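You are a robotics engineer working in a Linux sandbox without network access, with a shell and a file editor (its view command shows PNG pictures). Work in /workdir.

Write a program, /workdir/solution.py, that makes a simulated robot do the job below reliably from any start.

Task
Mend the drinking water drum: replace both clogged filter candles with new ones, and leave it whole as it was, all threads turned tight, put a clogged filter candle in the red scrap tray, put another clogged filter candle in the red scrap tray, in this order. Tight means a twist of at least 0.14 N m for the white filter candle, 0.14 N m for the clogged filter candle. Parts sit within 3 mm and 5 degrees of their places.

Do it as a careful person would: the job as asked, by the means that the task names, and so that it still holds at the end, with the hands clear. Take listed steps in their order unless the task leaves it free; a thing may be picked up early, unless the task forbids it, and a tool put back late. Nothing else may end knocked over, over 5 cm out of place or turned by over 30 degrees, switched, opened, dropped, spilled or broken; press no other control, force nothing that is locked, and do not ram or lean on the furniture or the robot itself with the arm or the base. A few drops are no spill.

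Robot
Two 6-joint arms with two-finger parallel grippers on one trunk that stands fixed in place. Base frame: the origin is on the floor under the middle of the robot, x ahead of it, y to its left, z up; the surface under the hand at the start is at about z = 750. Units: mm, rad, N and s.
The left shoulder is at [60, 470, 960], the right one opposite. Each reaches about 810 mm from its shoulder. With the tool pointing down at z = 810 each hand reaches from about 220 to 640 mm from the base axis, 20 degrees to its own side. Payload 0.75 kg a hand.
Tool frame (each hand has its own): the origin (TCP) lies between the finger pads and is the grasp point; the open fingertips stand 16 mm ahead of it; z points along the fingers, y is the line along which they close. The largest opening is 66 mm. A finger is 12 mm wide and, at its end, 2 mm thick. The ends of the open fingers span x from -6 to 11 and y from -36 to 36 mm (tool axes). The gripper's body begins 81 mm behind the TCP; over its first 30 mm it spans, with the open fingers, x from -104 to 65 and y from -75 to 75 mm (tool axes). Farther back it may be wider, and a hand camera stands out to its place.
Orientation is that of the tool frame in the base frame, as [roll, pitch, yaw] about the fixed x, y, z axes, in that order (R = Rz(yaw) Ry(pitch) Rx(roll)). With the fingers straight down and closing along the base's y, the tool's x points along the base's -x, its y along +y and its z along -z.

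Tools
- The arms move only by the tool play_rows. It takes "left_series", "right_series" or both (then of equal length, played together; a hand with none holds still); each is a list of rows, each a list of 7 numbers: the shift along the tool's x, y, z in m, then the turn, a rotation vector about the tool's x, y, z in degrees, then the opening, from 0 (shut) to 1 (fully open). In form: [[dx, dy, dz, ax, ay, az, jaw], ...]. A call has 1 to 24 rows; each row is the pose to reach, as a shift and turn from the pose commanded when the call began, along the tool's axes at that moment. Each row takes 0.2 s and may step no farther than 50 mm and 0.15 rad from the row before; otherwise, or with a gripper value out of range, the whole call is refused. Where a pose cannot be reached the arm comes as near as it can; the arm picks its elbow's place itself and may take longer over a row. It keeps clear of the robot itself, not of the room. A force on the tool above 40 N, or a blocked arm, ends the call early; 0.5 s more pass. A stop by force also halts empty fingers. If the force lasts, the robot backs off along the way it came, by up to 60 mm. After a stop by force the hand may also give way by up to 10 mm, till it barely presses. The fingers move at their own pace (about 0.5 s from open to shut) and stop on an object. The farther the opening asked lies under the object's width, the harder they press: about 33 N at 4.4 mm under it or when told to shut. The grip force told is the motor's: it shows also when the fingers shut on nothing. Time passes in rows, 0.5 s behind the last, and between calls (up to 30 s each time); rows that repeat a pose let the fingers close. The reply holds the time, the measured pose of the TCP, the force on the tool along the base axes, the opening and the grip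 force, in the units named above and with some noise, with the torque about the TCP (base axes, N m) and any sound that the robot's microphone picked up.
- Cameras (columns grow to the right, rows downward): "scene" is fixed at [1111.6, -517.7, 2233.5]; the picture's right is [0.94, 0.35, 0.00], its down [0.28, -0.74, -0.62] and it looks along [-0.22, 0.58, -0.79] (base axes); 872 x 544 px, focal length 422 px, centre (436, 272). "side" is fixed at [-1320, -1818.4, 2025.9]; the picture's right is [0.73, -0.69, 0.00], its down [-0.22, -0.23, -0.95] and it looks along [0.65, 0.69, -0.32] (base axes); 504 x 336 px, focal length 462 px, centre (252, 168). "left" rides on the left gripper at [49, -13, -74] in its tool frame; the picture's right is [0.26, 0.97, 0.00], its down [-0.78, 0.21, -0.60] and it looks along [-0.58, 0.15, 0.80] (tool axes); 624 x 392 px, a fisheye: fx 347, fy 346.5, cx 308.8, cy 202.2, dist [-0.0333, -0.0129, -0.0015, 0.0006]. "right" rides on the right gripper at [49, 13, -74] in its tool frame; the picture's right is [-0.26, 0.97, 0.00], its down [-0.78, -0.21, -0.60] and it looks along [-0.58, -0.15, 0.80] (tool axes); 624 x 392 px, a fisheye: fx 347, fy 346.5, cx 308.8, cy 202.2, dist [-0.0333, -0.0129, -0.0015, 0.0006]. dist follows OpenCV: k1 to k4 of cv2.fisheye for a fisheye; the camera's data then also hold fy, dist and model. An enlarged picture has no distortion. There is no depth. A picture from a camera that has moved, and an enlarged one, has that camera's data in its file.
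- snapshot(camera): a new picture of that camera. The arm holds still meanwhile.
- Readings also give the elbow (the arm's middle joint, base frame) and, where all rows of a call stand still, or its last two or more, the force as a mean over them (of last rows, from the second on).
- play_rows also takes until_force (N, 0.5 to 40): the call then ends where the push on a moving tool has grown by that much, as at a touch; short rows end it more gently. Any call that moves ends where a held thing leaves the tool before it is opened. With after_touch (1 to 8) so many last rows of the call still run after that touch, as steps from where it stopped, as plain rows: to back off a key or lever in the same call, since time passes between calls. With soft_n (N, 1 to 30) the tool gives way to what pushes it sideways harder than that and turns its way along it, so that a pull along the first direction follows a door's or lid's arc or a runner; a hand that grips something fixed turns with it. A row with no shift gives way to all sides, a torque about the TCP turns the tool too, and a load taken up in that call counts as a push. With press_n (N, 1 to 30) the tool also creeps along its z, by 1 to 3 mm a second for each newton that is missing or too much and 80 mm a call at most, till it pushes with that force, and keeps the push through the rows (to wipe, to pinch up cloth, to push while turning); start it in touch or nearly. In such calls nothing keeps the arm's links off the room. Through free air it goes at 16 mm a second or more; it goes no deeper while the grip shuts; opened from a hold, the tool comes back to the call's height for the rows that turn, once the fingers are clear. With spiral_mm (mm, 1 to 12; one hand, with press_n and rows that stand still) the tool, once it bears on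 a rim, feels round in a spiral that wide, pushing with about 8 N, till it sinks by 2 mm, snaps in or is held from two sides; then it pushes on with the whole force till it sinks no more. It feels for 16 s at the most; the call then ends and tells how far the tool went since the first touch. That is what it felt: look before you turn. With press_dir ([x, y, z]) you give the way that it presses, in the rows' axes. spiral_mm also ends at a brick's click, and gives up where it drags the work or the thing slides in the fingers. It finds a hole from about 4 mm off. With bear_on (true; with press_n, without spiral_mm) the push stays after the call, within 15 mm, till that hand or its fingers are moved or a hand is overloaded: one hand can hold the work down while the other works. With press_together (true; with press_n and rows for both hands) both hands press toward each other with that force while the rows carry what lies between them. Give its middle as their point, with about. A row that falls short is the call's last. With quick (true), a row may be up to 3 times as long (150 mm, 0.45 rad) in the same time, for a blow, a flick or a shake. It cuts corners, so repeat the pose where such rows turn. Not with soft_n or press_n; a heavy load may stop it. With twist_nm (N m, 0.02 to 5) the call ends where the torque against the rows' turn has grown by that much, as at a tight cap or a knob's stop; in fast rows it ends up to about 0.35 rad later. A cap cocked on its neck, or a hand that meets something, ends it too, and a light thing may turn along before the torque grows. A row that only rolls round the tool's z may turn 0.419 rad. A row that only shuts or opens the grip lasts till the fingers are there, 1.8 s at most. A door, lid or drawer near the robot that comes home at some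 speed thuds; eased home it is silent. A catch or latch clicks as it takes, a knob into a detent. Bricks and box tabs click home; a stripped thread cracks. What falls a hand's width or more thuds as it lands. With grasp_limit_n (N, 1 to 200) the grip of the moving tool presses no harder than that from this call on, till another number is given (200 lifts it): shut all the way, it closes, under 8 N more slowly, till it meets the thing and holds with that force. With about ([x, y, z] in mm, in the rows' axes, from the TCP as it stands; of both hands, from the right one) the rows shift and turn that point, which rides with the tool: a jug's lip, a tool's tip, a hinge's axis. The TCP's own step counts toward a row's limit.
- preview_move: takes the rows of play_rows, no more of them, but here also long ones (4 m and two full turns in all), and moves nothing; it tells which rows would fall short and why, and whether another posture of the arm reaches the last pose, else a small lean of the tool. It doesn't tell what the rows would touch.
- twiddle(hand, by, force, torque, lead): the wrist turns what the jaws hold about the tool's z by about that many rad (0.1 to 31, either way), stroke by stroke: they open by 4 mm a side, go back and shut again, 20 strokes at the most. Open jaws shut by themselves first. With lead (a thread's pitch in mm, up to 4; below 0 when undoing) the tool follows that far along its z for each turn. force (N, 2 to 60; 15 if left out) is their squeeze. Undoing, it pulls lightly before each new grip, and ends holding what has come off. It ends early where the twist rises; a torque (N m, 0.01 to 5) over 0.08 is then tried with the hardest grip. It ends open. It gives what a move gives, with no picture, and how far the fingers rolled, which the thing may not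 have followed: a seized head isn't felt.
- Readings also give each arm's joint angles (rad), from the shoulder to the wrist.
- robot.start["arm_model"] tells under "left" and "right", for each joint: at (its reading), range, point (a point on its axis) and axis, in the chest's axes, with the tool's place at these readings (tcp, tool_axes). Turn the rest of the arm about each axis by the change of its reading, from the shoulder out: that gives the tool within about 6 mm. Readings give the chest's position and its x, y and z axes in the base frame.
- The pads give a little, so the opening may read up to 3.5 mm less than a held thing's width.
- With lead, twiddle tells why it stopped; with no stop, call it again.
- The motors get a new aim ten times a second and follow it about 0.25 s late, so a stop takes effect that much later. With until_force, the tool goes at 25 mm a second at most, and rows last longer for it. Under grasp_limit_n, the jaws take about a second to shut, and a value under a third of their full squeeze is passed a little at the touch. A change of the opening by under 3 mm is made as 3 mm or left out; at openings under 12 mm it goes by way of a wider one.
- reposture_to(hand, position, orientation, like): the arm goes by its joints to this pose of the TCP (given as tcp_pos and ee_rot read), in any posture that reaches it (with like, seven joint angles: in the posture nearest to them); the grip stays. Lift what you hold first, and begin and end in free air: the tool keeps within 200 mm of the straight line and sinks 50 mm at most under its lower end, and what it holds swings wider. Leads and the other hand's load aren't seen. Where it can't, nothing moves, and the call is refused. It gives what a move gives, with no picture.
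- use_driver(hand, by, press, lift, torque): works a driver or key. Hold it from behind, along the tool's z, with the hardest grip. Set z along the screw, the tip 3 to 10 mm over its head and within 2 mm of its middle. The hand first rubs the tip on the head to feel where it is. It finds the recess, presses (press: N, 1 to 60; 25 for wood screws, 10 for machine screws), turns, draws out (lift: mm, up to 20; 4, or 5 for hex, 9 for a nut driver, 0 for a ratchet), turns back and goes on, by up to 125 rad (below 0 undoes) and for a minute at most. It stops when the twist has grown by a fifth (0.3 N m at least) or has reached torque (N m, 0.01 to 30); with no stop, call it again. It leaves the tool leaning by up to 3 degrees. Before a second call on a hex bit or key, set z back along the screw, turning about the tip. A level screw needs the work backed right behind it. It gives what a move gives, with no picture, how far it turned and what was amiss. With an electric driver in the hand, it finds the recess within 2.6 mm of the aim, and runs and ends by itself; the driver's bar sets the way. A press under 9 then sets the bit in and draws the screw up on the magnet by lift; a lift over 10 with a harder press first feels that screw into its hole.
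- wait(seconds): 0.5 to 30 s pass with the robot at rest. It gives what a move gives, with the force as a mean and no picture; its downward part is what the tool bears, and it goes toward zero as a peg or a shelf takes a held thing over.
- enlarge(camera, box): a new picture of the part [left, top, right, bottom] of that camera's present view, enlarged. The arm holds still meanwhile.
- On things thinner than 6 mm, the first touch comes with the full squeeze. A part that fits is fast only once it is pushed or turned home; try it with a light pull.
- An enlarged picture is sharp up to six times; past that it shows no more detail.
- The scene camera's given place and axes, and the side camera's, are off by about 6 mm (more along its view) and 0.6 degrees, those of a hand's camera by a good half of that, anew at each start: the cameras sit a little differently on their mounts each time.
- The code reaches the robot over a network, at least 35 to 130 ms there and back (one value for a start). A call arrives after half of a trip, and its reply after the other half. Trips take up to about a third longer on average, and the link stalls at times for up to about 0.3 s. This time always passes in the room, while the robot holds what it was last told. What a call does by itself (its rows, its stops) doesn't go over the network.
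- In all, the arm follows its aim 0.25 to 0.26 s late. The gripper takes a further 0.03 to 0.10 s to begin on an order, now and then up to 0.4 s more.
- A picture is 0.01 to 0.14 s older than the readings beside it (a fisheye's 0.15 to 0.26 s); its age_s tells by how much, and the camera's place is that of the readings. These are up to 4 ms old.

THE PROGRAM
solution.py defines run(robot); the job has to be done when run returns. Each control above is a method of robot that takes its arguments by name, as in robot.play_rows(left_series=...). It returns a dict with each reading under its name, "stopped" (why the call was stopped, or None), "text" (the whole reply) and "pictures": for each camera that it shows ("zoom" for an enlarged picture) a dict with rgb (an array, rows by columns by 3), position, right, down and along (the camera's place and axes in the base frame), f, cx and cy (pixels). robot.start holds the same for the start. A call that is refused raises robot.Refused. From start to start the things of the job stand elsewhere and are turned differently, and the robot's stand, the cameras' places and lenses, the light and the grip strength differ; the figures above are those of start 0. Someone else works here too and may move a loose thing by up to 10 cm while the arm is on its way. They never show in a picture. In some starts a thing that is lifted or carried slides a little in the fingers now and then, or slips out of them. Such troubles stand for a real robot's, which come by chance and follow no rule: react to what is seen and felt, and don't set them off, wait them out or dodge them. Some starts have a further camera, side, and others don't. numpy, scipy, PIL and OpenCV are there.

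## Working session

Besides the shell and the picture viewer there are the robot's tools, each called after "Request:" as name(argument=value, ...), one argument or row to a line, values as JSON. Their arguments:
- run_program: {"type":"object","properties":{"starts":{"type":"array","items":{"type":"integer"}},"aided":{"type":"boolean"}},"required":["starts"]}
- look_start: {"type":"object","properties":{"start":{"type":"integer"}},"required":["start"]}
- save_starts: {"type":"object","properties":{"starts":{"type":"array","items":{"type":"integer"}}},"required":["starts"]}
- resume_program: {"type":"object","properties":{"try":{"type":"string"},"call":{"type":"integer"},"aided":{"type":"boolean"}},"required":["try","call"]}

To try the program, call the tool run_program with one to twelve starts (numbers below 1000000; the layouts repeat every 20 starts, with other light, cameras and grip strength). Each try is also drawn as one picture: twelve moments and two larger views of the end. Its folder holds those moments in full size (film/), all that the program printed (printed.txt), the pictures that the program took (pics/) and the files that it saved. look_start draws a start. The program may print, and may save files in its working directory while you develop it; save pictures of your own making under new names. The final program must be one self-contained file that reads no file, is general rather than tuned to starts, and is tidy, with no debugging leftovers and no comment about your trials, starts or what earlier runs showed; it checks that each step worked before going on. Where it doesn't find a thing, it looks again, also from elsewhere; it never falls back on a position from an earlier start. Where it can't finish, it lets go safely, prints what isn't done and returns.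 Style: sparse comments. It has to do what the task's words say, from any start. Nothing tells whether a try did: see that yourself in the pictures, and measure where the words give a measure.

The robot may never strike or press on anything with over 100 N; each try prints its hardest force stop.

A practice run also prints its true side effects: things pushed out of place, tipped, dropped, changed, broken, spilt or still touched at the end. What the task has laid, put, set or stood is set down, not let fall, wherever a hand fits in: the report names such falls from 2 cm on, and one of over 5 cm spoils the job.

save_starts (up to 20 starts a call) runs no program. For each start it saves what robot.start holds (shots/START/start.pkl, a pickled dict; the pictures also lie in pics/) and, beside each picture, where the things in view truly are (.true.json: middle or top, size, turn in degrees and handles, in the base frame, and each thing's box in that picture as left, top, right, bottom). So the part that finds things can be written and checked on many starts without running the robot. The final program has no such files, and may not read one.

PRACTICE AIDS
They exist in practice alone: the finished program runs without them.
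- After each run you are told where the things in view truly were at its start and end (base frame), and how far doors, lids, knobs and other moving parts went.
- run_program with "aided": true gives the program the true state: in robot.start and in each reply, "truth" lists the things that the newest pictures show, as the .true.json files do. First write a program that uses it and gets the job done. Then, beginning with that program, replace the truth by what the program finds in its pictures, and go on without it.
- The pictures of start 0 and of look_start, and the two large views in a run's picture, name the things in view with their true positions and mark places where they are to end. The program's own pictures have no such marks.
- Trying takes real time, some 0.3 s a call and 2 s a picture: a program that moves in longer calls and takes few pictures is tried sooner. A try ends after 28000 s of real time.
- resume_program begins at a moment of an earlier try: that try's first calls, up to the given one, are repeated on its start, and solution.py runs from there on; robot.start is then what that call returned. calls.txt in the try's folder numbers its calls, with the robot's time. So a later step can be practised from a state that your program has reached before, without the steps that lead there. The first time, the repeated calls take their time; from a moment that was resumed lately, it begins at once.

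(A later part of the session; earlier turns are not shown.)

```bash
cd /workdir; mkdir -p w; cat > w/mont.py <<'E'
import pickle, numpy as np, cv2, json,sys
def proj(p,X):
    d=np.asarray(X,float)-p['position']
    z=d@p['along']; return np.array([p['cx']+p['f']*(d@p['right'])/z, p['cy']+p['f']*(d@p['down'])/z])
tiles=[]
for i in range(20):
    s=pickle.load(open(f'shots/{i}/start.pkl','rb'))
    t=json.load(open(f'shots/{i}/pics/000_scene.true.json'))['things']
    lid=[o for o in t if o['name']=='drum lid'][0]['centre']
    p=s['pictures']['scene']
    c=proj(p,[lid[0]+50,lid[1]-230,800])
    dist=np.linalg.norm(np.array(lid)-p['position'])
    h=int(p['f']*520/dist)
    M=np.array([[200/h,0,200-c[0]*200/h],[0,200/h,200-c[1]*200/h]])
    im=cv2.warpAffine(p['rgb'],M,(400,400),flags=cv2.INTER_CUBIC)
    cv2.putText(im,str(i),(5,25),0,0.9,(255,255,0),2)
    tiles.append(im)
for k in range(2):
    T=tiles[k*12:(k+1)*12]
    while len(T)%4: T.append(np.zeros_like(T[0]))
    m=np.vstack([np.hstack(T[r*4:r*4+4]) for r in range(len(T)//4)])
    cv2.imwrite(f'w/scenes{k}.png',m[...,::-1])
E
python3 w/mont.py; python3 -c "
import json
for i in range(20):
  for c in ['left','right','side']:
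    t=json.load(open(f'/workdir/shots/{i}/pics/000_{c}.true.json'))['things']
    print(i,c,[o['name'] for o in t])
" | head -70
```

```text
0 left ['drum lid', 'white filter candle', 'white filter candle', 'scrap', 'filter drum', 'red scrap tray', 'filter board']
0 right ['drum lid', 'white filter candle', 'white filter candle', 'scrap', 'filter drum', 'red scrap tray', 'filter board']
0 side ['drum lid', 'white filter candle', 'white filter candle', 'scrap', 'filter drum', 'red scrap tray', 'filter board']
1 left ['drum lid', 'white filter candle', 'white filter candle', 'scrap', 'red scrap tray', 'filter drum', 'filter board']
1 right ['drum lid', 'white filter candle', 'white filter candle', 'scrap', 'red scrap tray', 'filter drum', 'filter board']
1 side ['drum lid', 'white filter candle', 'white filter candle', 'scrap', 'red scrap tray', 'filter drum', 'filter board']
2 left ['drum lid', 'white filter candle', 'white filter candle', 'scrap', 'filter drum', 'red scrap tray']
2 right ['drum lid', 'white filter candle', 'white filter candle', 'scrap', 'filter drum', 'red scrap tray']
2 side ['drum lid', 'white filter candle', 'white filter candle', 'scrap', 'filter drum', 'red scrap tray']
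3 left ['drum lid', 'white filter candle', 'white filter candle', 'scrap', 'red scrap tray', 'filter board']
3 right ['drum lid', 'white filter candle', 'white filter candle', 'scrap', 'red scrap tray', 'filter board']
3 side ['drum lid', 'white filter candle', 'white filter candle', 'scrap', 'red scrap tray', 'filter board']
4 left ['drum lid', 'white filter candle', 'white filter candle', 'scrap', 'filter drum', 'red scrap tray', 'filter board']
4 right ['drum lid', 'white filter candle', 'white filter candle', 'scrap', 'filter drum', 'red scrap tray', 'filter board']
4 side ['drum lid', 'white filter candle', 'white filter candle', 'scrap', 'filter drum', 'red scrap tray', 'filter board']
5 left ['drum lid', 'white filter candle', 'white filter candle', 'scrap', 'red scrap tray', 'filter drum']
5 right ['drum lid', 'white filter candle', 'white filter candle', 'scrap', 'red scrap tray', 'filter drum']
5 side ['drum lid', 'white filter candle', 'white filter candle', 'scrap', 'red scrap tray', 'filter drum']
6 left ['drum lid', 'white filter candle', 'white filter candle', 'scrap', 'filter drum', 'filter board', 'red scrap tray']
6 right ['drum lid', 'white filter candle', 'white filter candle', 'scrap', 'filter drum', 'filter board', 'red scrap tray']
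6 side ['drum lid', 'white filter candle', 'white filter candle', 'scrap', 'filter drum', 'filter board', 'red scrap tray']
7 left ['drum lid', 'white filter candle', 'white filter candle', 'scrap', 'red scrap tray', 'filter drum']
7 right ['drum lid', 'white filter candle', 'white filter candle', 'scrap', 'red scrap tray', 'filter drum']
7 side ['drum lid', 'white filter candle', 'white filter candle', 'scrap', 'red scrap tray', 'filter drum']
8 left ['drum lid', 'white filter candle', 'white filter candle', 'scrap', 'filter drum', 'red scrap tray']
8 right ['drum lid', 'white filter candle', 'white filter candle', 'scrap', 'filter drum', 'red scrap tray']
8 side ['drum lid', 'white filter candle', 'white filter candle', 'scrap', 'filter drum', 'red scrap tray']
9 left ['drum lid', 'white filter candle', 'white filter candle', 'scrap', 'filter drum', 'red scrap tray', 'filter board']
9 right ['drum lid', 'white filter candle', 'white filter candle', 'scrap', 'filter drum', 'red scrap tray', 'filter board']
9 side ['drum lid', 'white filter candle', 'white filter candle', 'scrap', 'filter drum', 'red scrap tray', 'filter board']
10 left ['drum lid', 'white filter candle', 'white filter candle', 'scrap']
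10 right ['drum lid', 'white filter candle', 'white filter candle', 'scrap']
10 side ['drum lid', 'white filter candle', 'white filter candle', 'scrap']
11 left ['drum lid', 'white filter candle', 'white filter candle', 'scrap', 'filter drum', 'red scrap tray', 'filter board']
11 right ['drum lid', 'white filter candle', 'white filter candle', 'scrap', 'filter drum', 'red scrap tray', 'filter board']
11 side ['drum lid', 'white filter candle', 'white filter candle', 'scrap', 'filter drum', 'red scrap tray', 'filter board']
12 left ['drum lid', 'white filter candle', 'white filter candle', 'scrap', 'red scrap tray']
12 right ['drum lid', 'white filter candle', 'white filter candle', 'scrap', 'red scrap tray']
12 side ['drum lid', 'white filter candle', 'white filter candle', 'scrap', 'red scrap tray']
13 left ['drum lid', 'white filter candle', 'white filter candle', 'scrap', 'filter drum', 'red scrap tray', 'filter board']
13 right ['drum lid', 'white filter candle', 'white filter candle', 'scrap', 'filter drum', 'red scrap tray', 'filter board']
13 side ['drum lid', 'white filter candle', 'white filter candle', 'scrap', 'filter drum', 'red scrap tray', 'filter board']
14 left ['drum lid', 'white filter candle', 'white filter candle', 'scrap', 'filter drum', 'red scrap tray', 'filter board']
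14 right ['drum lid', 'white filter candle', 'white filter candle', 'scrap', 'filter drum', 'red scrap tray', 'filter board']
14 side ['drum lid', 'white filter candle', 'white filter candle', 'scrap', 'filter drum', 'red scrap tray', 'filter board']
15 left ['drum lid', 'white filter candle', 'white filter candle', 'scrap', 'red scrap tray', 'filter board']
15 right ['drum lid', 'white filter candle', 'white filter candle', 'scrap', 'red scrap tray', 'filter board']
15 side ['drum lid', 'white filter candle', 'white filter candle', 'scrap', 'red scrap tray', 'filter board']
16 left ['drum lid', 'white filter candle', 'white filter candle', 'scrap', 'filter drum', 'red scrap tray']
16 right ['drum lid', 'white filter candle', 'white filter candle', 'scrap', 'filter drum', 'red scrap tray']
16 side ['drum lid', 'white filter candle', 'white filter candle', 'scrap', 'filter drum', 'red scrap tray']
17 left ['drum lid', 'white filter candle', 'white filter candle', 'scrap', 'filter drum', 'red scrap tray', 'filter board']
17 right ['drum lid', 'white filter candle', 'white filter candle', 'scrap', 'filter drum', 'red scrap tray', 'filter board']
17 side ['drum lid', 'white filter candle', 'white filter candle', 'scrap', 'filter drum', 'red scrap tray', 'filter board']
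18 left ['drum lid', 'white filter candle', 'white filter candle', 'scrap', 'red scrap tray']
18 right ['drum lid', 'white filter candle', 'white filter candle', 'scrap', 'red scrap tray']
18 side ['drum lid', 'white filter candle', 'white filter candle', 'scrap', 'red scrap tray']
19 left ['drum lid', 'white filter candle', 'white filter candle', 'scrap', 'red scrap tray']
19 right ['drum lid', 'white filter candle', 'white filter candle', 'scrap', 'red scrap tray']
19 side ['drum lid', 'white filter candle', 'white filter candle', 'scrap', 'red scrap tray']
```

View /workdir/w/scenes0.png

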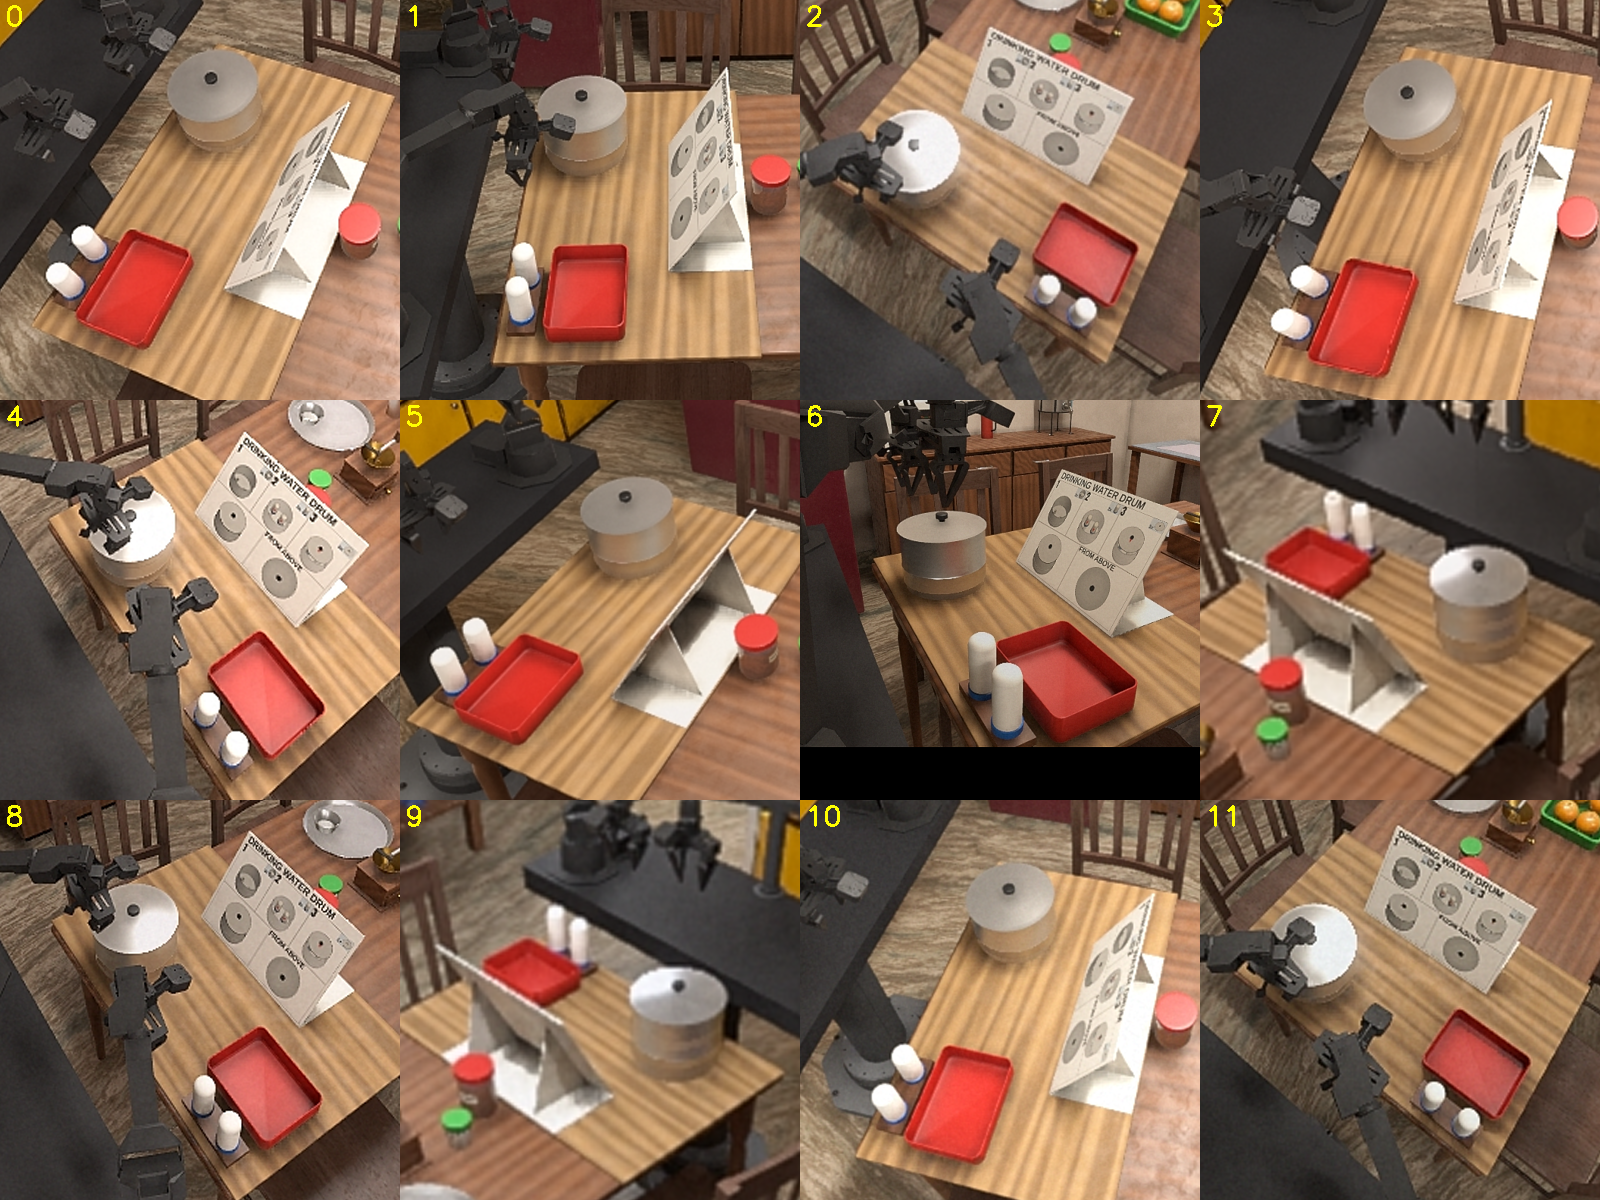

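View /workdir/w/scenes1.png

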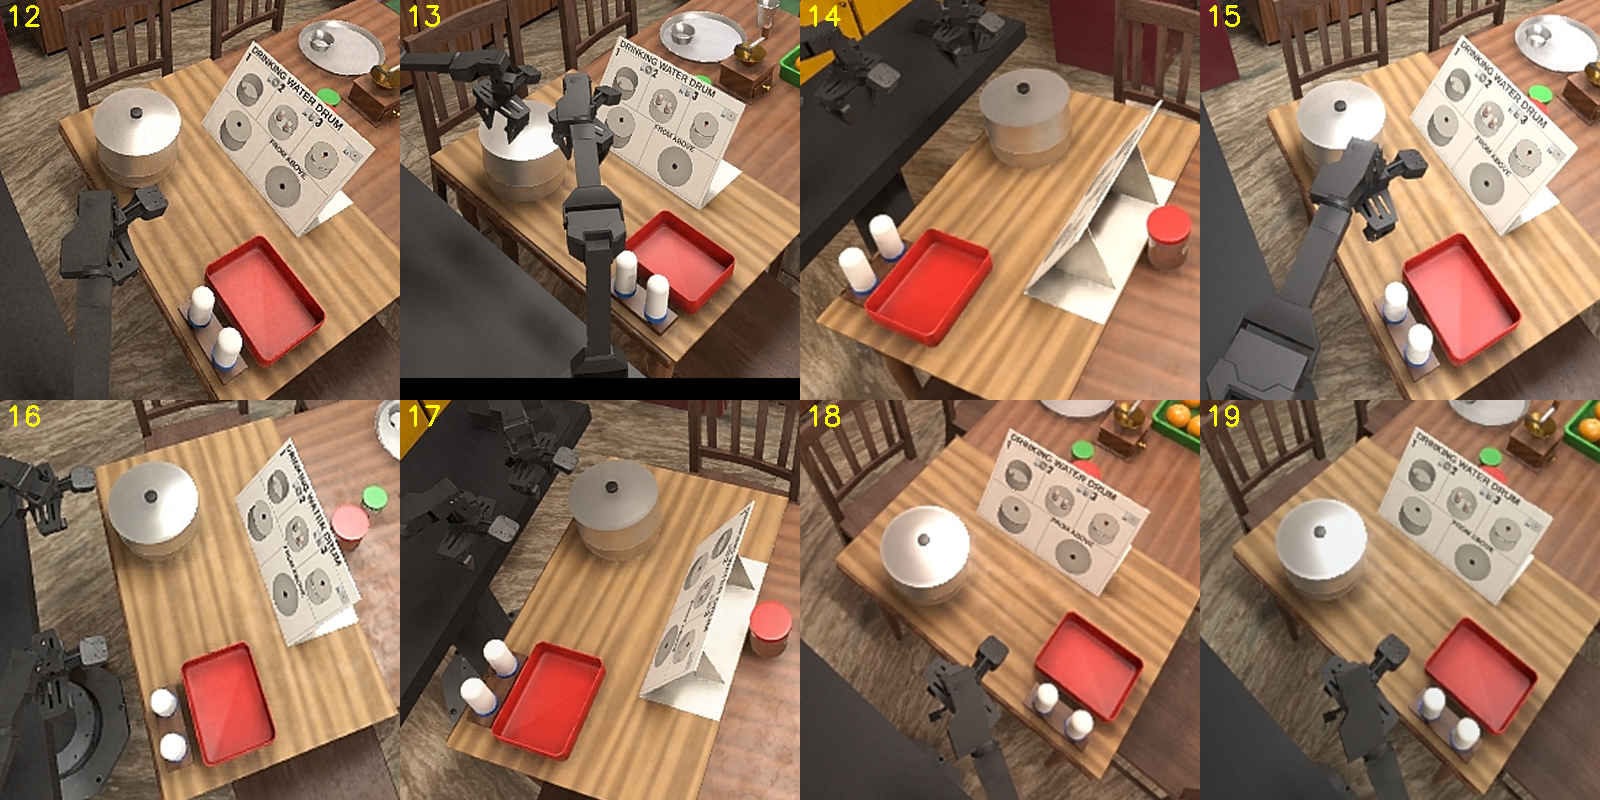

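```bash
cd /workdir; cat > solution.py <<'E'
import numpy as np
def proj(p,X):
    d=np.asarray(X,float)-p['position']
    z=d@p['along']; return np.array([p['cx']+p['f']*(d@p['right'])/z, p['cy']+p['f']*(d@p['down'])/z])
def run(robot):
    s=robot.start
    print([k for k in s])
    print(s['truth'])
    p=s['pictures']['scene']
    for X,h in [([680,40,900],110),([680,120,950],55),([680,-50,950],55),([680,120,830],55),([680,-50,830],55),([430,200,850],70),([335,-290,826],75)]:
        c=proj(p,X)
        r=robot.enlarge(camera='scene',box=[int(c[0]-h*1.3),int(c[1]-h),int(c[0]+h*1.3),int(min(c[1]+h,p['rgb'].shape[0]))])
        print(r['text']); print({k:(v if k!='rgb' else v.shape) for k,v in r['pictures']['zoom'].items()})
    print([m for m in dir(robot) if not m.startswith('_')])
E
```

```text
(no output)
```

Request:
run_program(
  starts=[6],
  aided=true,
)

```text
start 6: the program ran to its end; ended at 0 s after 7 calls; force stops 0; side effects: none; picture: runs/002_start6/film.png
truly, at the start (base frame, mm): drum lid middle [430.0, 200.0, 930.0], turned -90.0 degrees; white filter candle middle [335.0, -245.0, 826.0], turned -90.0 degrees; white filter candle middle [335.0, -335.0, 826.0], turned -90.0 degrees; scrap top [473.0, -285.0, 763.0], turned -90.0 degrees; filter drum middle [430.0, 200.0, 838.0], turned -90.0 degrees; filter board middle [565.0, 0.0, 762.0], turned -90.0 degrees; red scrap tray middle [473.0, -285.0, 786.0], turned -90.0 degrees
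truly, at the end (base frame, mm): drum lid middle [430.0, 200.0, 930.0], turned -90.0 degrees; white filter candle middle [335.0, -245.0, 826.0], turned -90.0 degrees; white filter candle middle [335.0, -335.0, 826.0], turned -90.0 degrees; scrap top [473.0, -285.0, 763.0], turned -90.0 degrees; filter drum middle [430.0, 200.0, 838.0], turned -90.0 degrees; filter board middle [565.0, 0.0, 762.0], turned -90.0 degrees; red scrap tray middle [473.0, -285.0, 786.0], turned -90.0 degrees
 223.0, 158.0], 'yaw': -90.0, 'tilt': 0, 'foot_top_z': [759.0, 917.0]}, {'name': 'filter board', 'centre': [565.0, 0.0, 762.0], 'size': [870.0, 560.0, 25.0], 'yaw': -90.0, 'tilt': 0, 'foot_top_z': [750.0, 775.0]}, {'name': 'red scrap tray', 'centre': [473.0, -285.0, 786.0], 'size': [220.0, 170.0, 55.0], 'yaw': -90.0, 'tilt': 0, 'foot_top_z': [759.0, 814.0]}]
2.47 times; it has an f, cx and cy of its own
{'position': array([  99.4, -777.6, 1304.7]), 'right': array([ 0.8778, -0.479 ,  0.    ]), 'down': array([-0.1878, -0.3442, -0.9199]), 'along': array([ 0.4406,  0.8075, -0.3922]), 'f': 1378.4, 'cx': 285.2, 'cy': 296.7, 'age_s': 0.05, 'rgb': (544, 872, 3)}
4.95 times; it has an f, cx and cy of its own
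{'position': array([  99.4, -777.6, 1304.7]), 'right': array([ 0.8778, -0.479 ,  0.    ]), 'down': array([-0.1878, -0.3442, -0.9199]), 'along': array([ 0.4406,  0.8075, -0.3922]), 'f': 2756.7, 'cx': 240.7, 'cy': 499.5, 'age_s': 0.053, 'rgb': (544, 872, 3)}
4.95 times; it has an f, cx and cy of its own
{'position': array([  99.4, -777.6, 1304.7]), 'right': array([ 0.8778, -0.479 ,  0.    ]), 'down': array([-0.1878, -0.3442, -0.9199]), 'along': array([ 0.4406,  0.8075, -0.3922]), 'f': 2756.7, 'cx': -11.6, 'cy': 366.0, 'age_s': 0.047, 'rgb': (544, 872, 3)}
4.95 times; it has an f, cx and cy of its own
{'position': array([  99.4, -777.6, 1304.7]), 'right': array([ 0.8778, -0.479 ,  0.    ]), 'down': array([-0.1878, -0.3442, -0.9199]), 'along': array([ 0.4406,  0.8075, -0.3922]), 'f': 2756.7, 'cx': 250.5, 'cy': 232.4, 'age_s': 0.051, 'rgb': (544, 872, 3)}
4.95 times; it has an f, cx and cy of its own
{'position': array([  99.4, -777.6, 1304.7]), 'right': array([ 0.8778, -0.479 ,  0.    ]), 'down': array([-0.1878, -0.3442, -0.9199]), 'along': array([ 0.4406,  0.8075, -0.3922]), 'f': 2756.7, 'cx': 8.2, 'cy': 69.2, 'age_s': 0.044, 'rgb': (544, 872, 3)}
3.89 times; it has an f, cx and cy of its own
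{'position': array([  99.4, -777.6, 1304.7]), 'right': array([ 0.8778, -0.479 ,  0.    ]), 'down': array([-0.1878, -0.3442, -0.9199]), 'along': array([ 0.4406,  0.8075, -0.3922]), 'f': 2166.0, 'cx': 785.7, 'cy': 237.0, 'age_s': 0.104, 'rgb': (544, 872, 3)}
3.63 times; it has an f, cx and cy of its own
{'position': array([  99.4, -777.6, 1304.7]), 'right': array([ 0.8778, -0.479 ,  0.    ]), 'down': array([-0.1878, -0.3442, -0.9199]), 'along': array([ 0.4406,  0.8075, -0.3922]), 'f': 2021.6, 'cx': 517.6, 'cy': -398.9, 'age_s': 0.098, 'rgb': (544, 872, 3)}
['Refused', 'start']
```

```bash
cd /workdir; ls -R runs/002_start6; head -c 1500 runs/002_start6/printed.txt; cat runs/002_start6/calls.txt
```

```text
runs/002_start6:
calls.txt
film
film.png
pics
printed.txt
solution.py

runs/002_start6/film:
00_0s.png
01_0s.png
02_0s.png
03_0s.png
04_0s.png
05_0s.png
06_0s.png
07_0s.png
08_0s.png
09_0s.png
10_0s.png
11_0s.png

runs/002_start6/pics:
000_left.json
000_left.png
000_right.json
000_right.png
000_scene.json
000_scene.png
000_side.json
000_side.png
001_zoom.json
001_zoom.png
002_zoom.json
002_zoom.png
003_zoom.json
003_zoom.png
004_zoom.json
004_zoom.png
005_zoom.json
005_zoom.png
006_zoom.json
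006_zoom.png
007_zoom.json
007_zoom.png
['stopped', 'text', 't', 'left_tcp_pos', 'left_ee_rot', 'left_force', 'left_ft_torque', 'left_gripper_width', 'left_gripper_force', 'left_joint angles', 'left_elbow', 'right_tcp_pos', 'right_ee_rot', 'right_force', 'right_ft_torque', 'right_gripper_width', 'right_gripper_force', 'right_joint angles', 'right_elbow', 'chest position', 'chest axes', 'truth', 'pictures', 'arm_model']
[{'name': 'drum lid', 'centre': [430.0, 200.0, 930.0], 'size': [226.0, 226.0, 43.0], 'yaw': -90.0, 'tilt': 0, 'foot_top_z': [909.0, 952.0]}, {'name': 'white filter candle', 'centre': [335.0, -245.0, 826.0], 'size': [52.0, 52.0, 127.0], 'yaw': -90.0, 'tilt': 0, 'foot_top_z': [763.0, 890.0]}, {'name': 'white filter candle', 'centre': [335.0, -335.0, 826.0], 'size': [52.0, 52.0, 127.0], 'yaw': -90.0, 'tilt': 0, 'foot_top_z': [763.0, 890.0]}, {'name': 'scrap', 'top': [473.0, -285.0, 763.0], 'size': [214.0, 164.0], 'yaw': -90.0}, {'name': 'filter drum', 'centre': [430.0, 200.0, 838.0], 'size': [223.0, 223.0, 158.0], 'yaw': -90.0, 'tilt': 0, 'foot_top_z': [759.0, 917.0]}, {'name': 'filter board', 'centre': [565.0, 0.0, 762.0], 'size': [870.0, 560.0, 25.0], 'yaw': -90.0, 'tilt': 0, 'foot_top_z': [750.0, 775.0]}, {'name': 'red scrap tray', 'centre': [473.0, -285.0, 786.0], 'size': [220.0, 170.0, 55.0], 'yaw': -90.0, 'tilt': 0, 'foot_top_z': [759.0, 814.0]}]
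2.47 times; it has an f, cx and cy of its own
{'position': array([  99.4, -777.6, 1304.7]), 'right': array([ 0.8778, -0.479 ,  0.    ]), 'down': array([-1 0.1 s enlarge
2 0.2 s enlarge
3 0.2 s enlarge
4 0.3 s enlarge
5 0.4 s enlarge
6 0.4 s enlarge
7 0.5 s enlarge
```

View /workdir/runs/002_start6/pics/001_zoom.png

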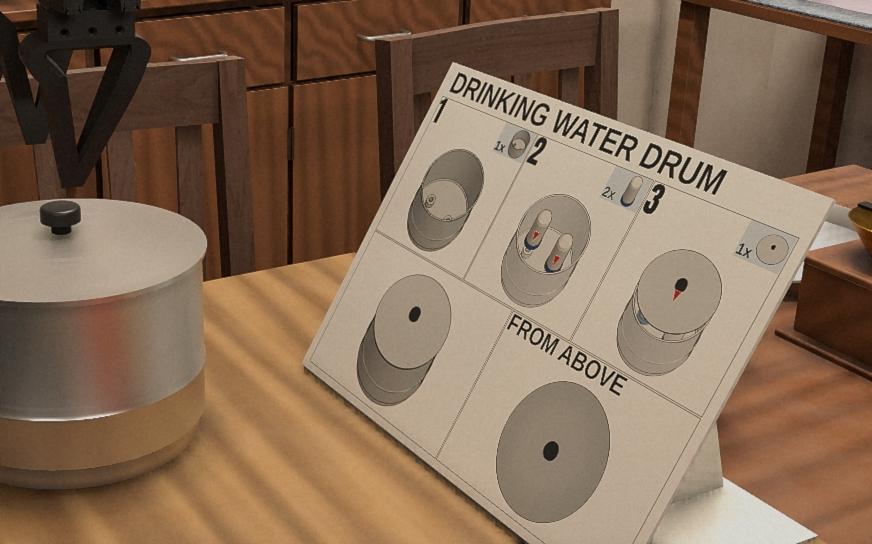

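View /workdir/runs/002_start6/pics/002_zoom.png

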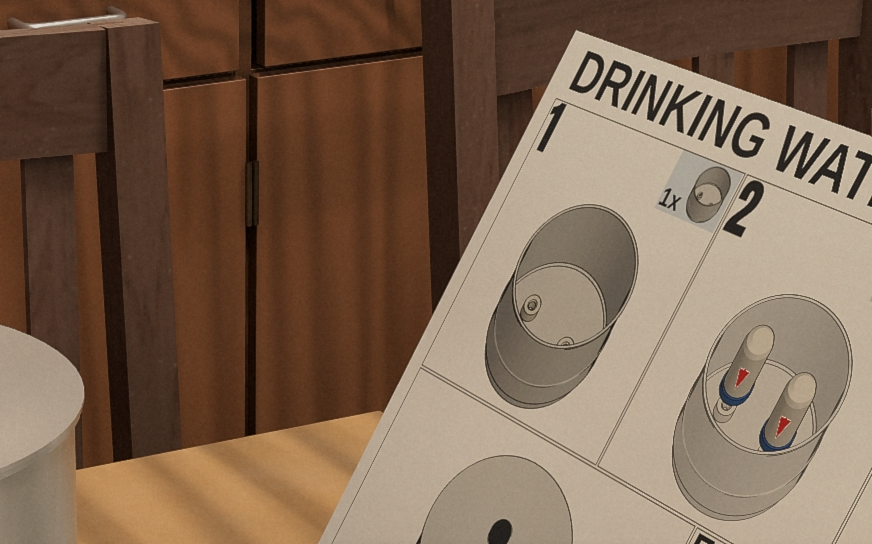

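View /workdir/runs/002_start6/pics/003_zoom.png

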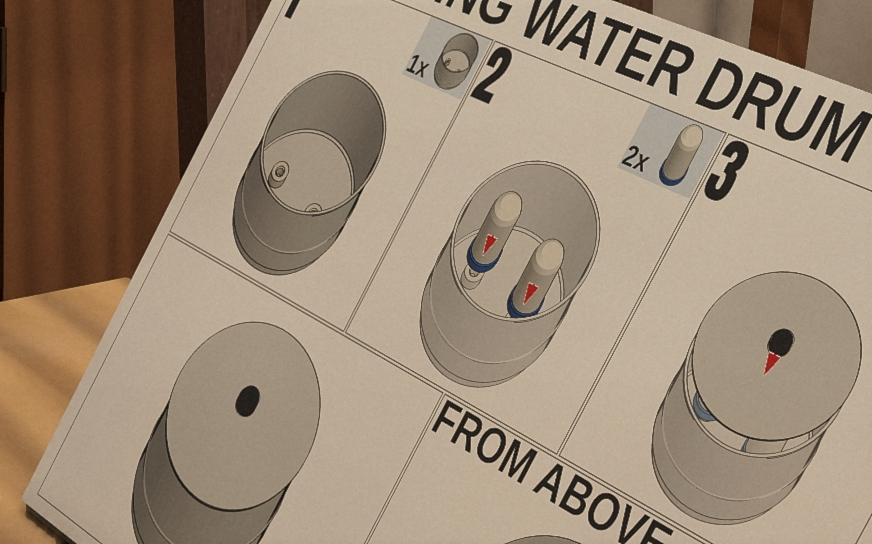

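View /workdir/runs/002_start6/pics/006_zoom.png

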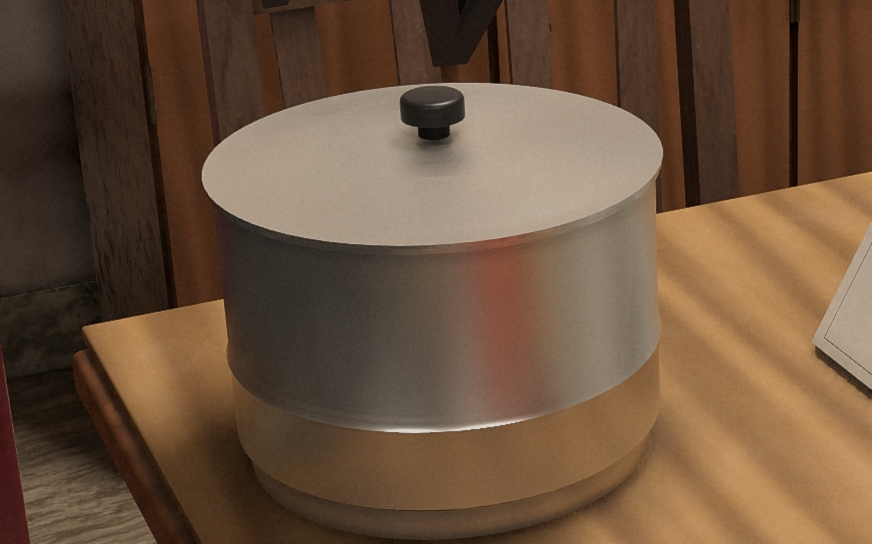

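View /workdir/runs/002_start6/pics/007_zoom.png

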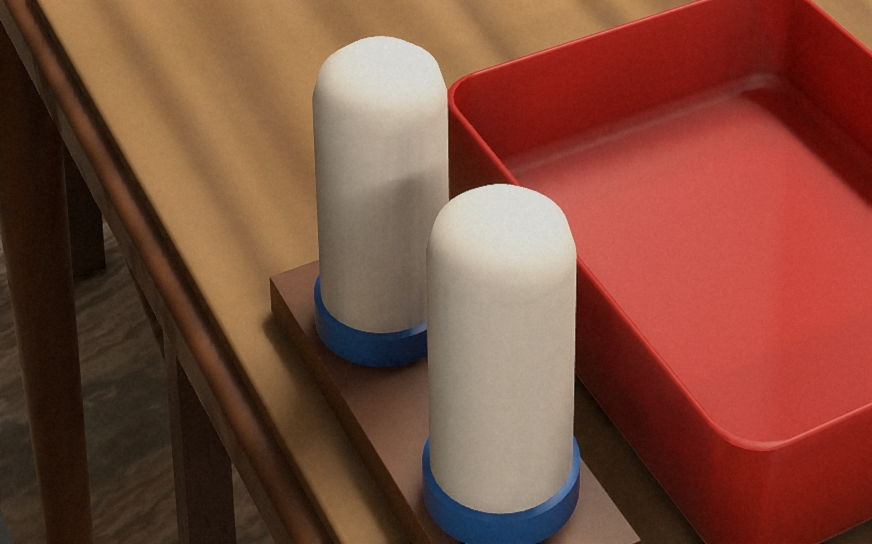

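```bash
cd /workdir; cat > w/lib.py <<'E'
import pickle, numpy as np, cv2, json,sys,glob
def load(path):
    p=json.load(open(path.replace('.png','.json')))
    for k in ('position','right','down','along','dist'):
        if k in p: p[k]=np.array(p[k],float)
    p['rgb']=cv2.imread(path)[...,::-1].copy()
    return p
def proj(p,X):
    d=np.asarray(X,float)-p['position']
    x,y,z=d@p['right'],d@p['down'],d@p['along']
    if p.get('model')=='fisheye':
        r=np.hypot(x,y)+1e-9; th=np.arctan2(r,z); k=p['dist']
        td=th*(1+k[0]*th**2+k[1]*th**4+k[2]*th**6+k[3]*th**8)
        return np.stack([p['cx']+p['f']*td*x/r,p['cy']+p['fy']*td*y/r],-1)
    return np.stack([p['cx']+p['f']*x/z,p['cy']+p['f']*y/z],-1)
def circ(c,r,n=90):
    a=np.linspace(0,2*np.pi,n)
    return np.asarray(c,float)+r*np.stack([np.cos(a),np.sin(a),0*a],-1)
def draw(im,uv,col=(0,255,0),s=1):
    cv2.polylines(im,[np.round(((uv+0.5)*s-0.5)*16).astype(np.int32)],False,col,1,cv2.LINE_AA,4)
def grid(T,n,path):
    T=list(T)
    h=max(t.shape[0] for t in T); w=max(t.shape[1] for t in T)
    T=[np.pad(t,((0,h-t.shape[0]),(0,w-t.shape[1]),(0,0))) for t in T]
    while len(T)%n: T.append(np.zeros_like(T[0]))
    m=np.vstack([np.hstack(T[r*n:r*n+n]) for r in range(len(T)//n)])
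    cv2.imwrite(path,m[...,::-1])
E
cat > w/t1.py <<'E'
from lib import *
T=[]
for i in [0,2,4,5,7,8,11,16]:
    s=pickle.load(open(f'../shots/{i}/start.pkl','rb'))
    t=json.load(open(f'../shots/{i}/pics/000_scene.true.json'))['things']
    lid=[o for o in t if o['name']=='drum lid'][0]['centre']
    p=s['pictures']['left']; im=p['rgb'].copy()
    draw(im,proj(p,circ([lid[0],lid[1],919],113)))
    draw(im,proj(p,circ([lid[0],lid[1],952],15)))
    cv2.putText(im,str(i),(5,25),0,0.9,(255,255,0),2)
    T.append(im)
    print(i,p['f'],p['cx'],p['cy'],p['dist'],p['rgb'].shape, s['pictures']['scene']['f'], s['pictures']['scene']['rgb'].shape)
grid(T[:6],2,'o.png')
E
cd w; python3 t1.py
```

```text
0 347.0 308.8 202.2 [-0.0333 -0.0129 -0.0015  0.0006] (392, 624, 3) 422.0 (544, 872, 3)
2 347.0 308.8 202.2 [-0.0333 -0.0129 -0.0015  0.0006] (392, 624, 3) 304.3 (544, 872, 3)
4 347.0 308.8 202.2 [-0.0333 -0.0129 -0.0015  0.0006] (392, 624, 3) 323.0 (544, 872, 3)
5 347.0 308.8 202.2 [-0.0333 -0.0129 -0.0015  0.0006] (392, 624, 3) 550.5 (544, 872, 3)
7 347.0 308.8 202.2 [-0.0333 -0.0129 -0.0015  0.0006] (392, 624, 3) 319.8 (544, 872, 3)
8 347.0 308.8 202.2 [-0.0333 -0.0129 -0.0015  0.0006] (392, 624, 3) 437.6 (544, 872, 3)
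11 347.0 308.8 202.2 [-0.0333 -0.0129 -0.0015  0.0006] (392, 624, 3) 299.7 (544, 872, 3)
16 347.0 308.8 202.2 [-0.0333 -0.0129 -0.0015  0.0006] (392, 624, 3) 315.7 (544, 872, 3)
```

View /workdir/w/o.png

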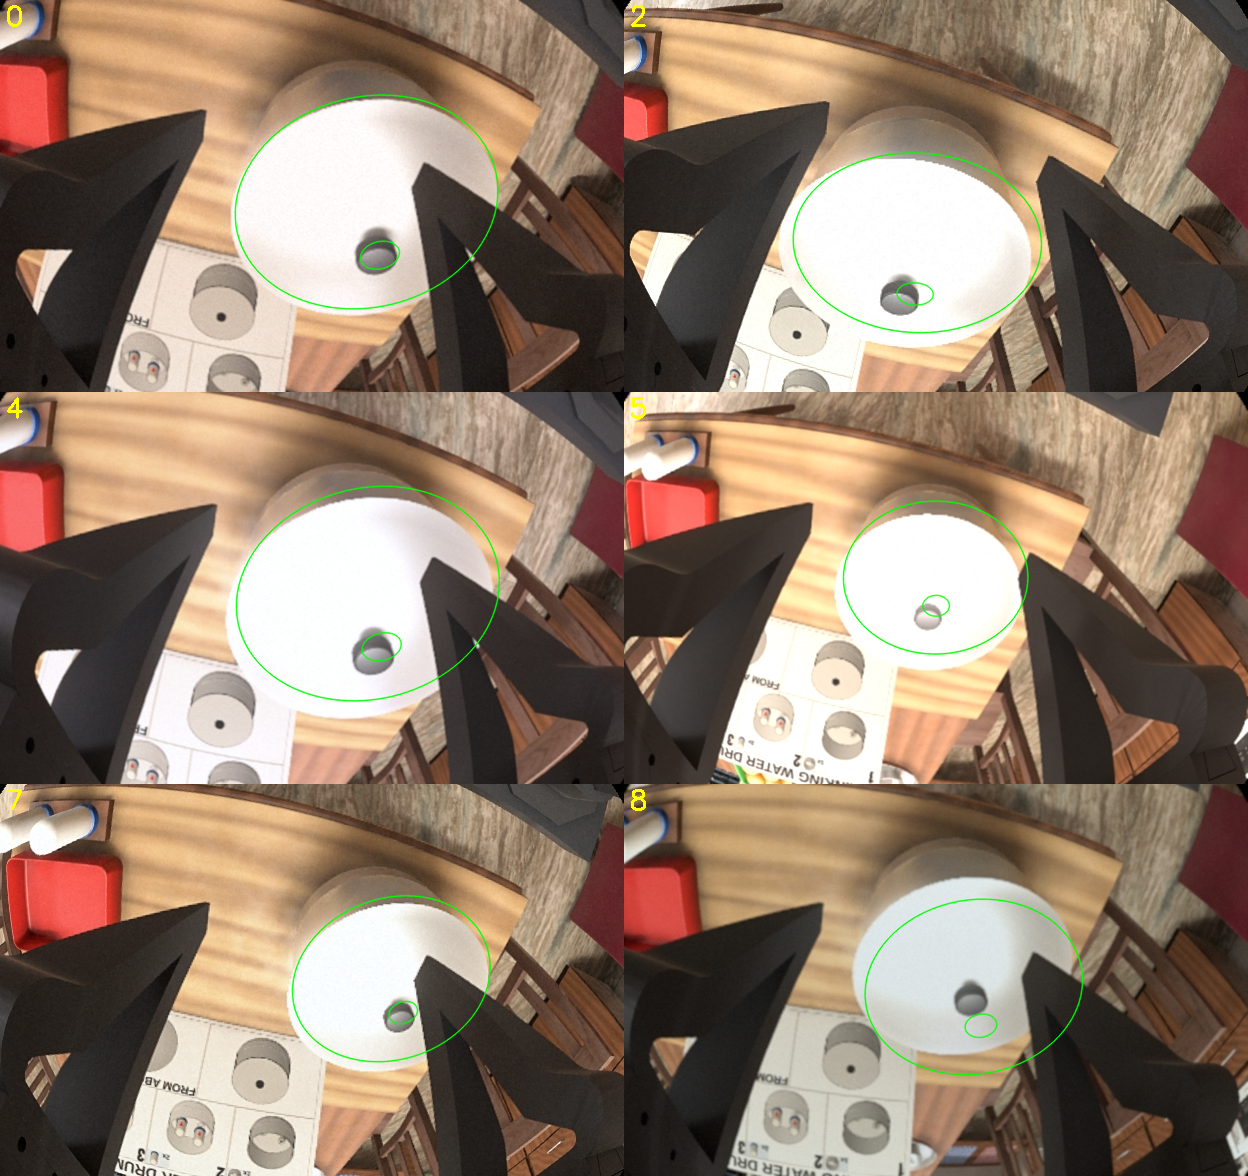

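```bash
cd /workdir; cat > solution.py <<'E'
import numpy as np, time
from scipy.spatial.transform import Rotation as Rot
np.set_printoptions(precision=2,suppress=True,linewidth=200)
DOWN=np.diag([-1.,1,-1])
def rz(a): return Rot.from_rotvec([0,0,a]).as_matrix()
class Arm:
    def __init__(s,robot,name):
        s.r=robot; s.n=name; s.read(robot.start); s.cp=s.p.copy(); s.cR=s.R.copy(); s.jaw=1
    def read(s,r):
        s.last=r
        s.p=np.array(r[s.n+'_tcp_pos']); s.R=Rot.from_euler('xyz',r[s.n+'_ee_rot']).as_matrix()
    def go(s,p,R,jaw=None,step=30,hold=1,**kw):
        if jaw is not None: s.jaw=jaw
        d=s.cR.T@(np.array(p,float)-s.cp); w=Rot.from_matrix(s.cR.T@R).as_rotvec()
        n=int(max(1,np.ceil(np.linalg.norm(d)/step),np.ceil(np.linalg.norm(w)/0.14)))
        rows=[[*(d*k/n/1000),*np.degrees(w*k/n),s.jaw] for k in list(range(1,n+1))+[n]*hold]
        t=time.time()
        r=s.r.play_rows(**{s.n+'_series':rows},**kw); s.read(r)
        s.cp=np.array(p,float); s.cR=R
        print('go',s.cp,'err',s.p-s.cp,np.degrees(Rot.from_matrix(s.R@R.T).as_rotvec()),'F',r[s.n+'_force'],r[s.n+'_ft_torque'],'w',r[s.n+'_gripper_width'],r['stopped'],list(r['pictures']),'t',r['t'],round(time.time()-t,2))
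        if r['stopped']: s.cp=s.p.copy(); s.cR=s.R.copy()
        return r
def run(robot):
    s=robot.start
    lid=np.array([o for o in s['truth'] if o['name']=='drum lid'][0]['centre'])
    L=Arm(robot,'left')
    r=L.go(lid+[0,0,110],DOWN); print(r['text']); print([k for k in r])
    robot.snapshot(camera='left')
    L.go(lid+[0,0,60],DOWN)
    robot.snapshot(camera='left')
    for d in [1,2,3,4,6,8,6,4,2,0,-2,-4]:
        L.go(lid+[d,0,60],DOWN,hold=0)
    for d in [1,2,3,4,6,8,6,4,2,0,-2,-4]:
        L.go(lid+[0,d,60],DOWN,hold=0)
    for d in [1,2,4,6,8,10,14,10,8,6,4,2,0,-2,-4]:
        L.go(lid+[0,0,60+d],DOWN,hold=0)
    L.go(lid+[0,0,24],DOWN)
    robot.snapshot(camera='left')
    r=L.go(lid+[0,0,24],DOWN,jaw=0,hold=3); print(r['text'])
    robot.snapshot(camera='left')
    r=L.go(lid+[0,0,70],DOWN); 
    r=robot.snapshot(camera='left'); print(r['truth'])
    r=L.go(lid+[0,-245,70],DOWN); 
    r=robot.snapshot(camera='scene'); print(r['truth'])
    r=L.go(lid+[0,-245,-110],DOWN); 
    r=L.go(lid+[0,-245,-140],DOWN,until_force=5); print(r['text'])
    r=L.go(L.cp,L.cR,jaw=1,hold=3)
    r=L.go(lid+[0,-245,70],DOWN); 
    for d in ([-60,0,110],[0,0,110],[0,-45,40],[60,0,110]):
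        r=L.go(lid+d,DOWN); 
        r=robot.snapshot(camera='left')
    print(r['truth'])
    print(robot.preview_move(left_series=[[-0.3,0,0,0,0,0,1]])['text'])
E
```

```text
(no output)
```

Request:
run_program(
  starts=[0],
  aided=true,
)

```text
start 0: the program ran to its end; ended at 56 s after 64 calls; force stops 0; side effects: none; picture: runs/003_start0/film.png
truly, at the start (base frame, mm): drum lid middle [430.0, 250.0, 930.0], turned -90.0 degrees; white filter candle middle [335.0, -195.0, 826.0], turned -90.0 degrees; white filter candle middle [335.0, -285.0, 826.0], turned -90.0 degrees; scrap top [473.0, -235.0, 763.0], turned -90.0 degrees; filter drum middle [430.0, 250.0, 838.0], turned -90.0 degrees; red scrap tray middle [473.0, -235.0, 786.0], turned -90.0 degrees; filter board middle [565.0, 50.0, 762.0], turned -90.0 degrees
truly, at the end (base frame, mm): drum lid middle [427.0, 65.0, 855.0], turned -102.0 degrees; white filter candle middle [335.0, -195.0, 826.0], turned -90.0 degrees; white filter candle middle [335.0, -285.0, 826.0], turned -90.0 degrees; clogged filter candle middle [430.0, 300.0, 849.0], turned -90.0 degrees; clogged filter candle middle [430.0, 200.0, 849.0], turned -90.0 degrees; scrap top [473.0, -235.0, 763.0], turned -90.0 degrees; filter drum middle [430.0, 250.0, 838.0], turned -90.0 degrees; filter board middle [565.0, 50.0, 762.0], turned -90.0 degrees; filter leaflet middle [746.0, 44.0, 892.0], turned -90.0 degrees; red scrap tray middle [473.0, -235.0, 786.0], turned -90.0 degrees
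hand): the force on the tool changed by as much as was asked; the commanded pose now lies on the row's line, as far along as the tool got
go [429.1  47.8 888.9] err [-1.2 -2.3 -0.6] [-0.46  0.   -0.12] F [14.5, -18.6, 5.5] [0.4, 0.18, 0.01] w 65.2 None [] t 47.4 3.55
go [ 430.    5. 1000.] err [ -0.4  21.3 -44. ] [-1.07 -0.57 -0.21] F [-4.0, 5.7, 0.6] [-0.35, -0.16, -0.06] w 65.5 None [] t 48.7 3.44
go [ 370.  250. 1040.] err [ -0.6  20.2 -58.1] [-0.38  0.52 -0.09] F [11.5, -8.4, 2.1] [0.27, 0.21, 0.05] w 65.5 None [] t 51.6 5.69
go [ 430.  250. 1040.] err [ -3.1  21.1 -47.6] [-1.18 -0.69 -0.1 ] F [-12.5, 6.2, -4.4] [-0.06, -0.41, -0.01] w 65.5 None [] t 52.9 2.65
go [430. 205. 970.] err [  0.2  20.5 -43.3] [-1.35 -0.91 -0.22] F [1.5, -0.2, 4.7] [0.19, 0.3, -0.04] w 65.5 None [] t 54.5 2.89
go [ 490.  250. 1040.] err [ -5.   22.4 -48. ] [-1.18 -0.57 -0.15] F [-15.1, 6.1, -5.3] [-0.07, -0.39, 0.01] w 65.5 None [] t 56.2 4.84
[{'name': 'drum lid', 'centre': [427.0, 65.0, 855.0], 'size': [226.0, 226.0, 43.0], 'yaw': -102.0, 'tilt': 51, 'foot_top_z': [743.0, 967.0]}, {'name': 'white filter candle', 'centre': [335.0, -195.0, 826.0], 'size': [52.0, 52.0, 127.0], 'yaw': -90.0, 'tilt': 0, 'foot_top_z': [763.0, 890.0]}, {'name': 'white filter candle', 'centre': [335.0, -285.0, 826.0], 'size': [52.0, 52.0, 127.0], 'yaw': -90.0, 'tilt': 0, 'foot_top_z': [763.0, 890.0]}, {'name': 'clogged filter candle', 'centre': [430.0, 300.0, 849.0], 'size': [52.0, 52.0, 127.0], 'yaw': -90.0, 'tilt': 0, 'foot_top_z': [785.0, 912.0]}, {'name': 'clogged filter candle', 'centre': [430.0, 200.0, 849.0], 'size': [52.0, 52.0, 127.0], 'yaw': -90.0, 'tilt': 0, 'foot_top_z': [785.0, 912.0]}, {'name': 'scrap', 'top': [473.0, -235.0, 763.0], 'size': [214.0, 164.0], 'yaw': -90.0}, {'name': 'filter drum', 'centre':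 [430.0, 250.0, 838.0], 'size': [223.0, 223.0, 158.0], 'yaw': -90.0, 'tilt': 0, 'foot_top_z': [759.0, 917.0]}, {'name': 'filter board', 'centre': [565.0, 50.0, 762.0], 'size': [870.0, 560.0, 25.0], 'yaw': -90.0, 'tilt': 0, 'foot_top_z': [750.0, 775.0]}, {'name': 'filter leaflet', 'centre': [746.0, 44.0, 892.0], 'size': [420.0, 193.0, 265.0], 'yaw': -90.0, 'tilt': 0, 'foot_top_z': [759.0, 1024.0]}, {'name': 'red scrap tray', 'centre': [473.0, -235.0, 786.0], 'size': [220.0, 170.0, 55.0], 'yaw': -90.0, 'tilt': 0, 'foot_top_z': [759.0, 814.0]}]
left hand would fall short: row 1 (row 1: the arm is stretched; short by 201.0 mm and 0.0 rad; no clear posture reaches the last pose from here)
```

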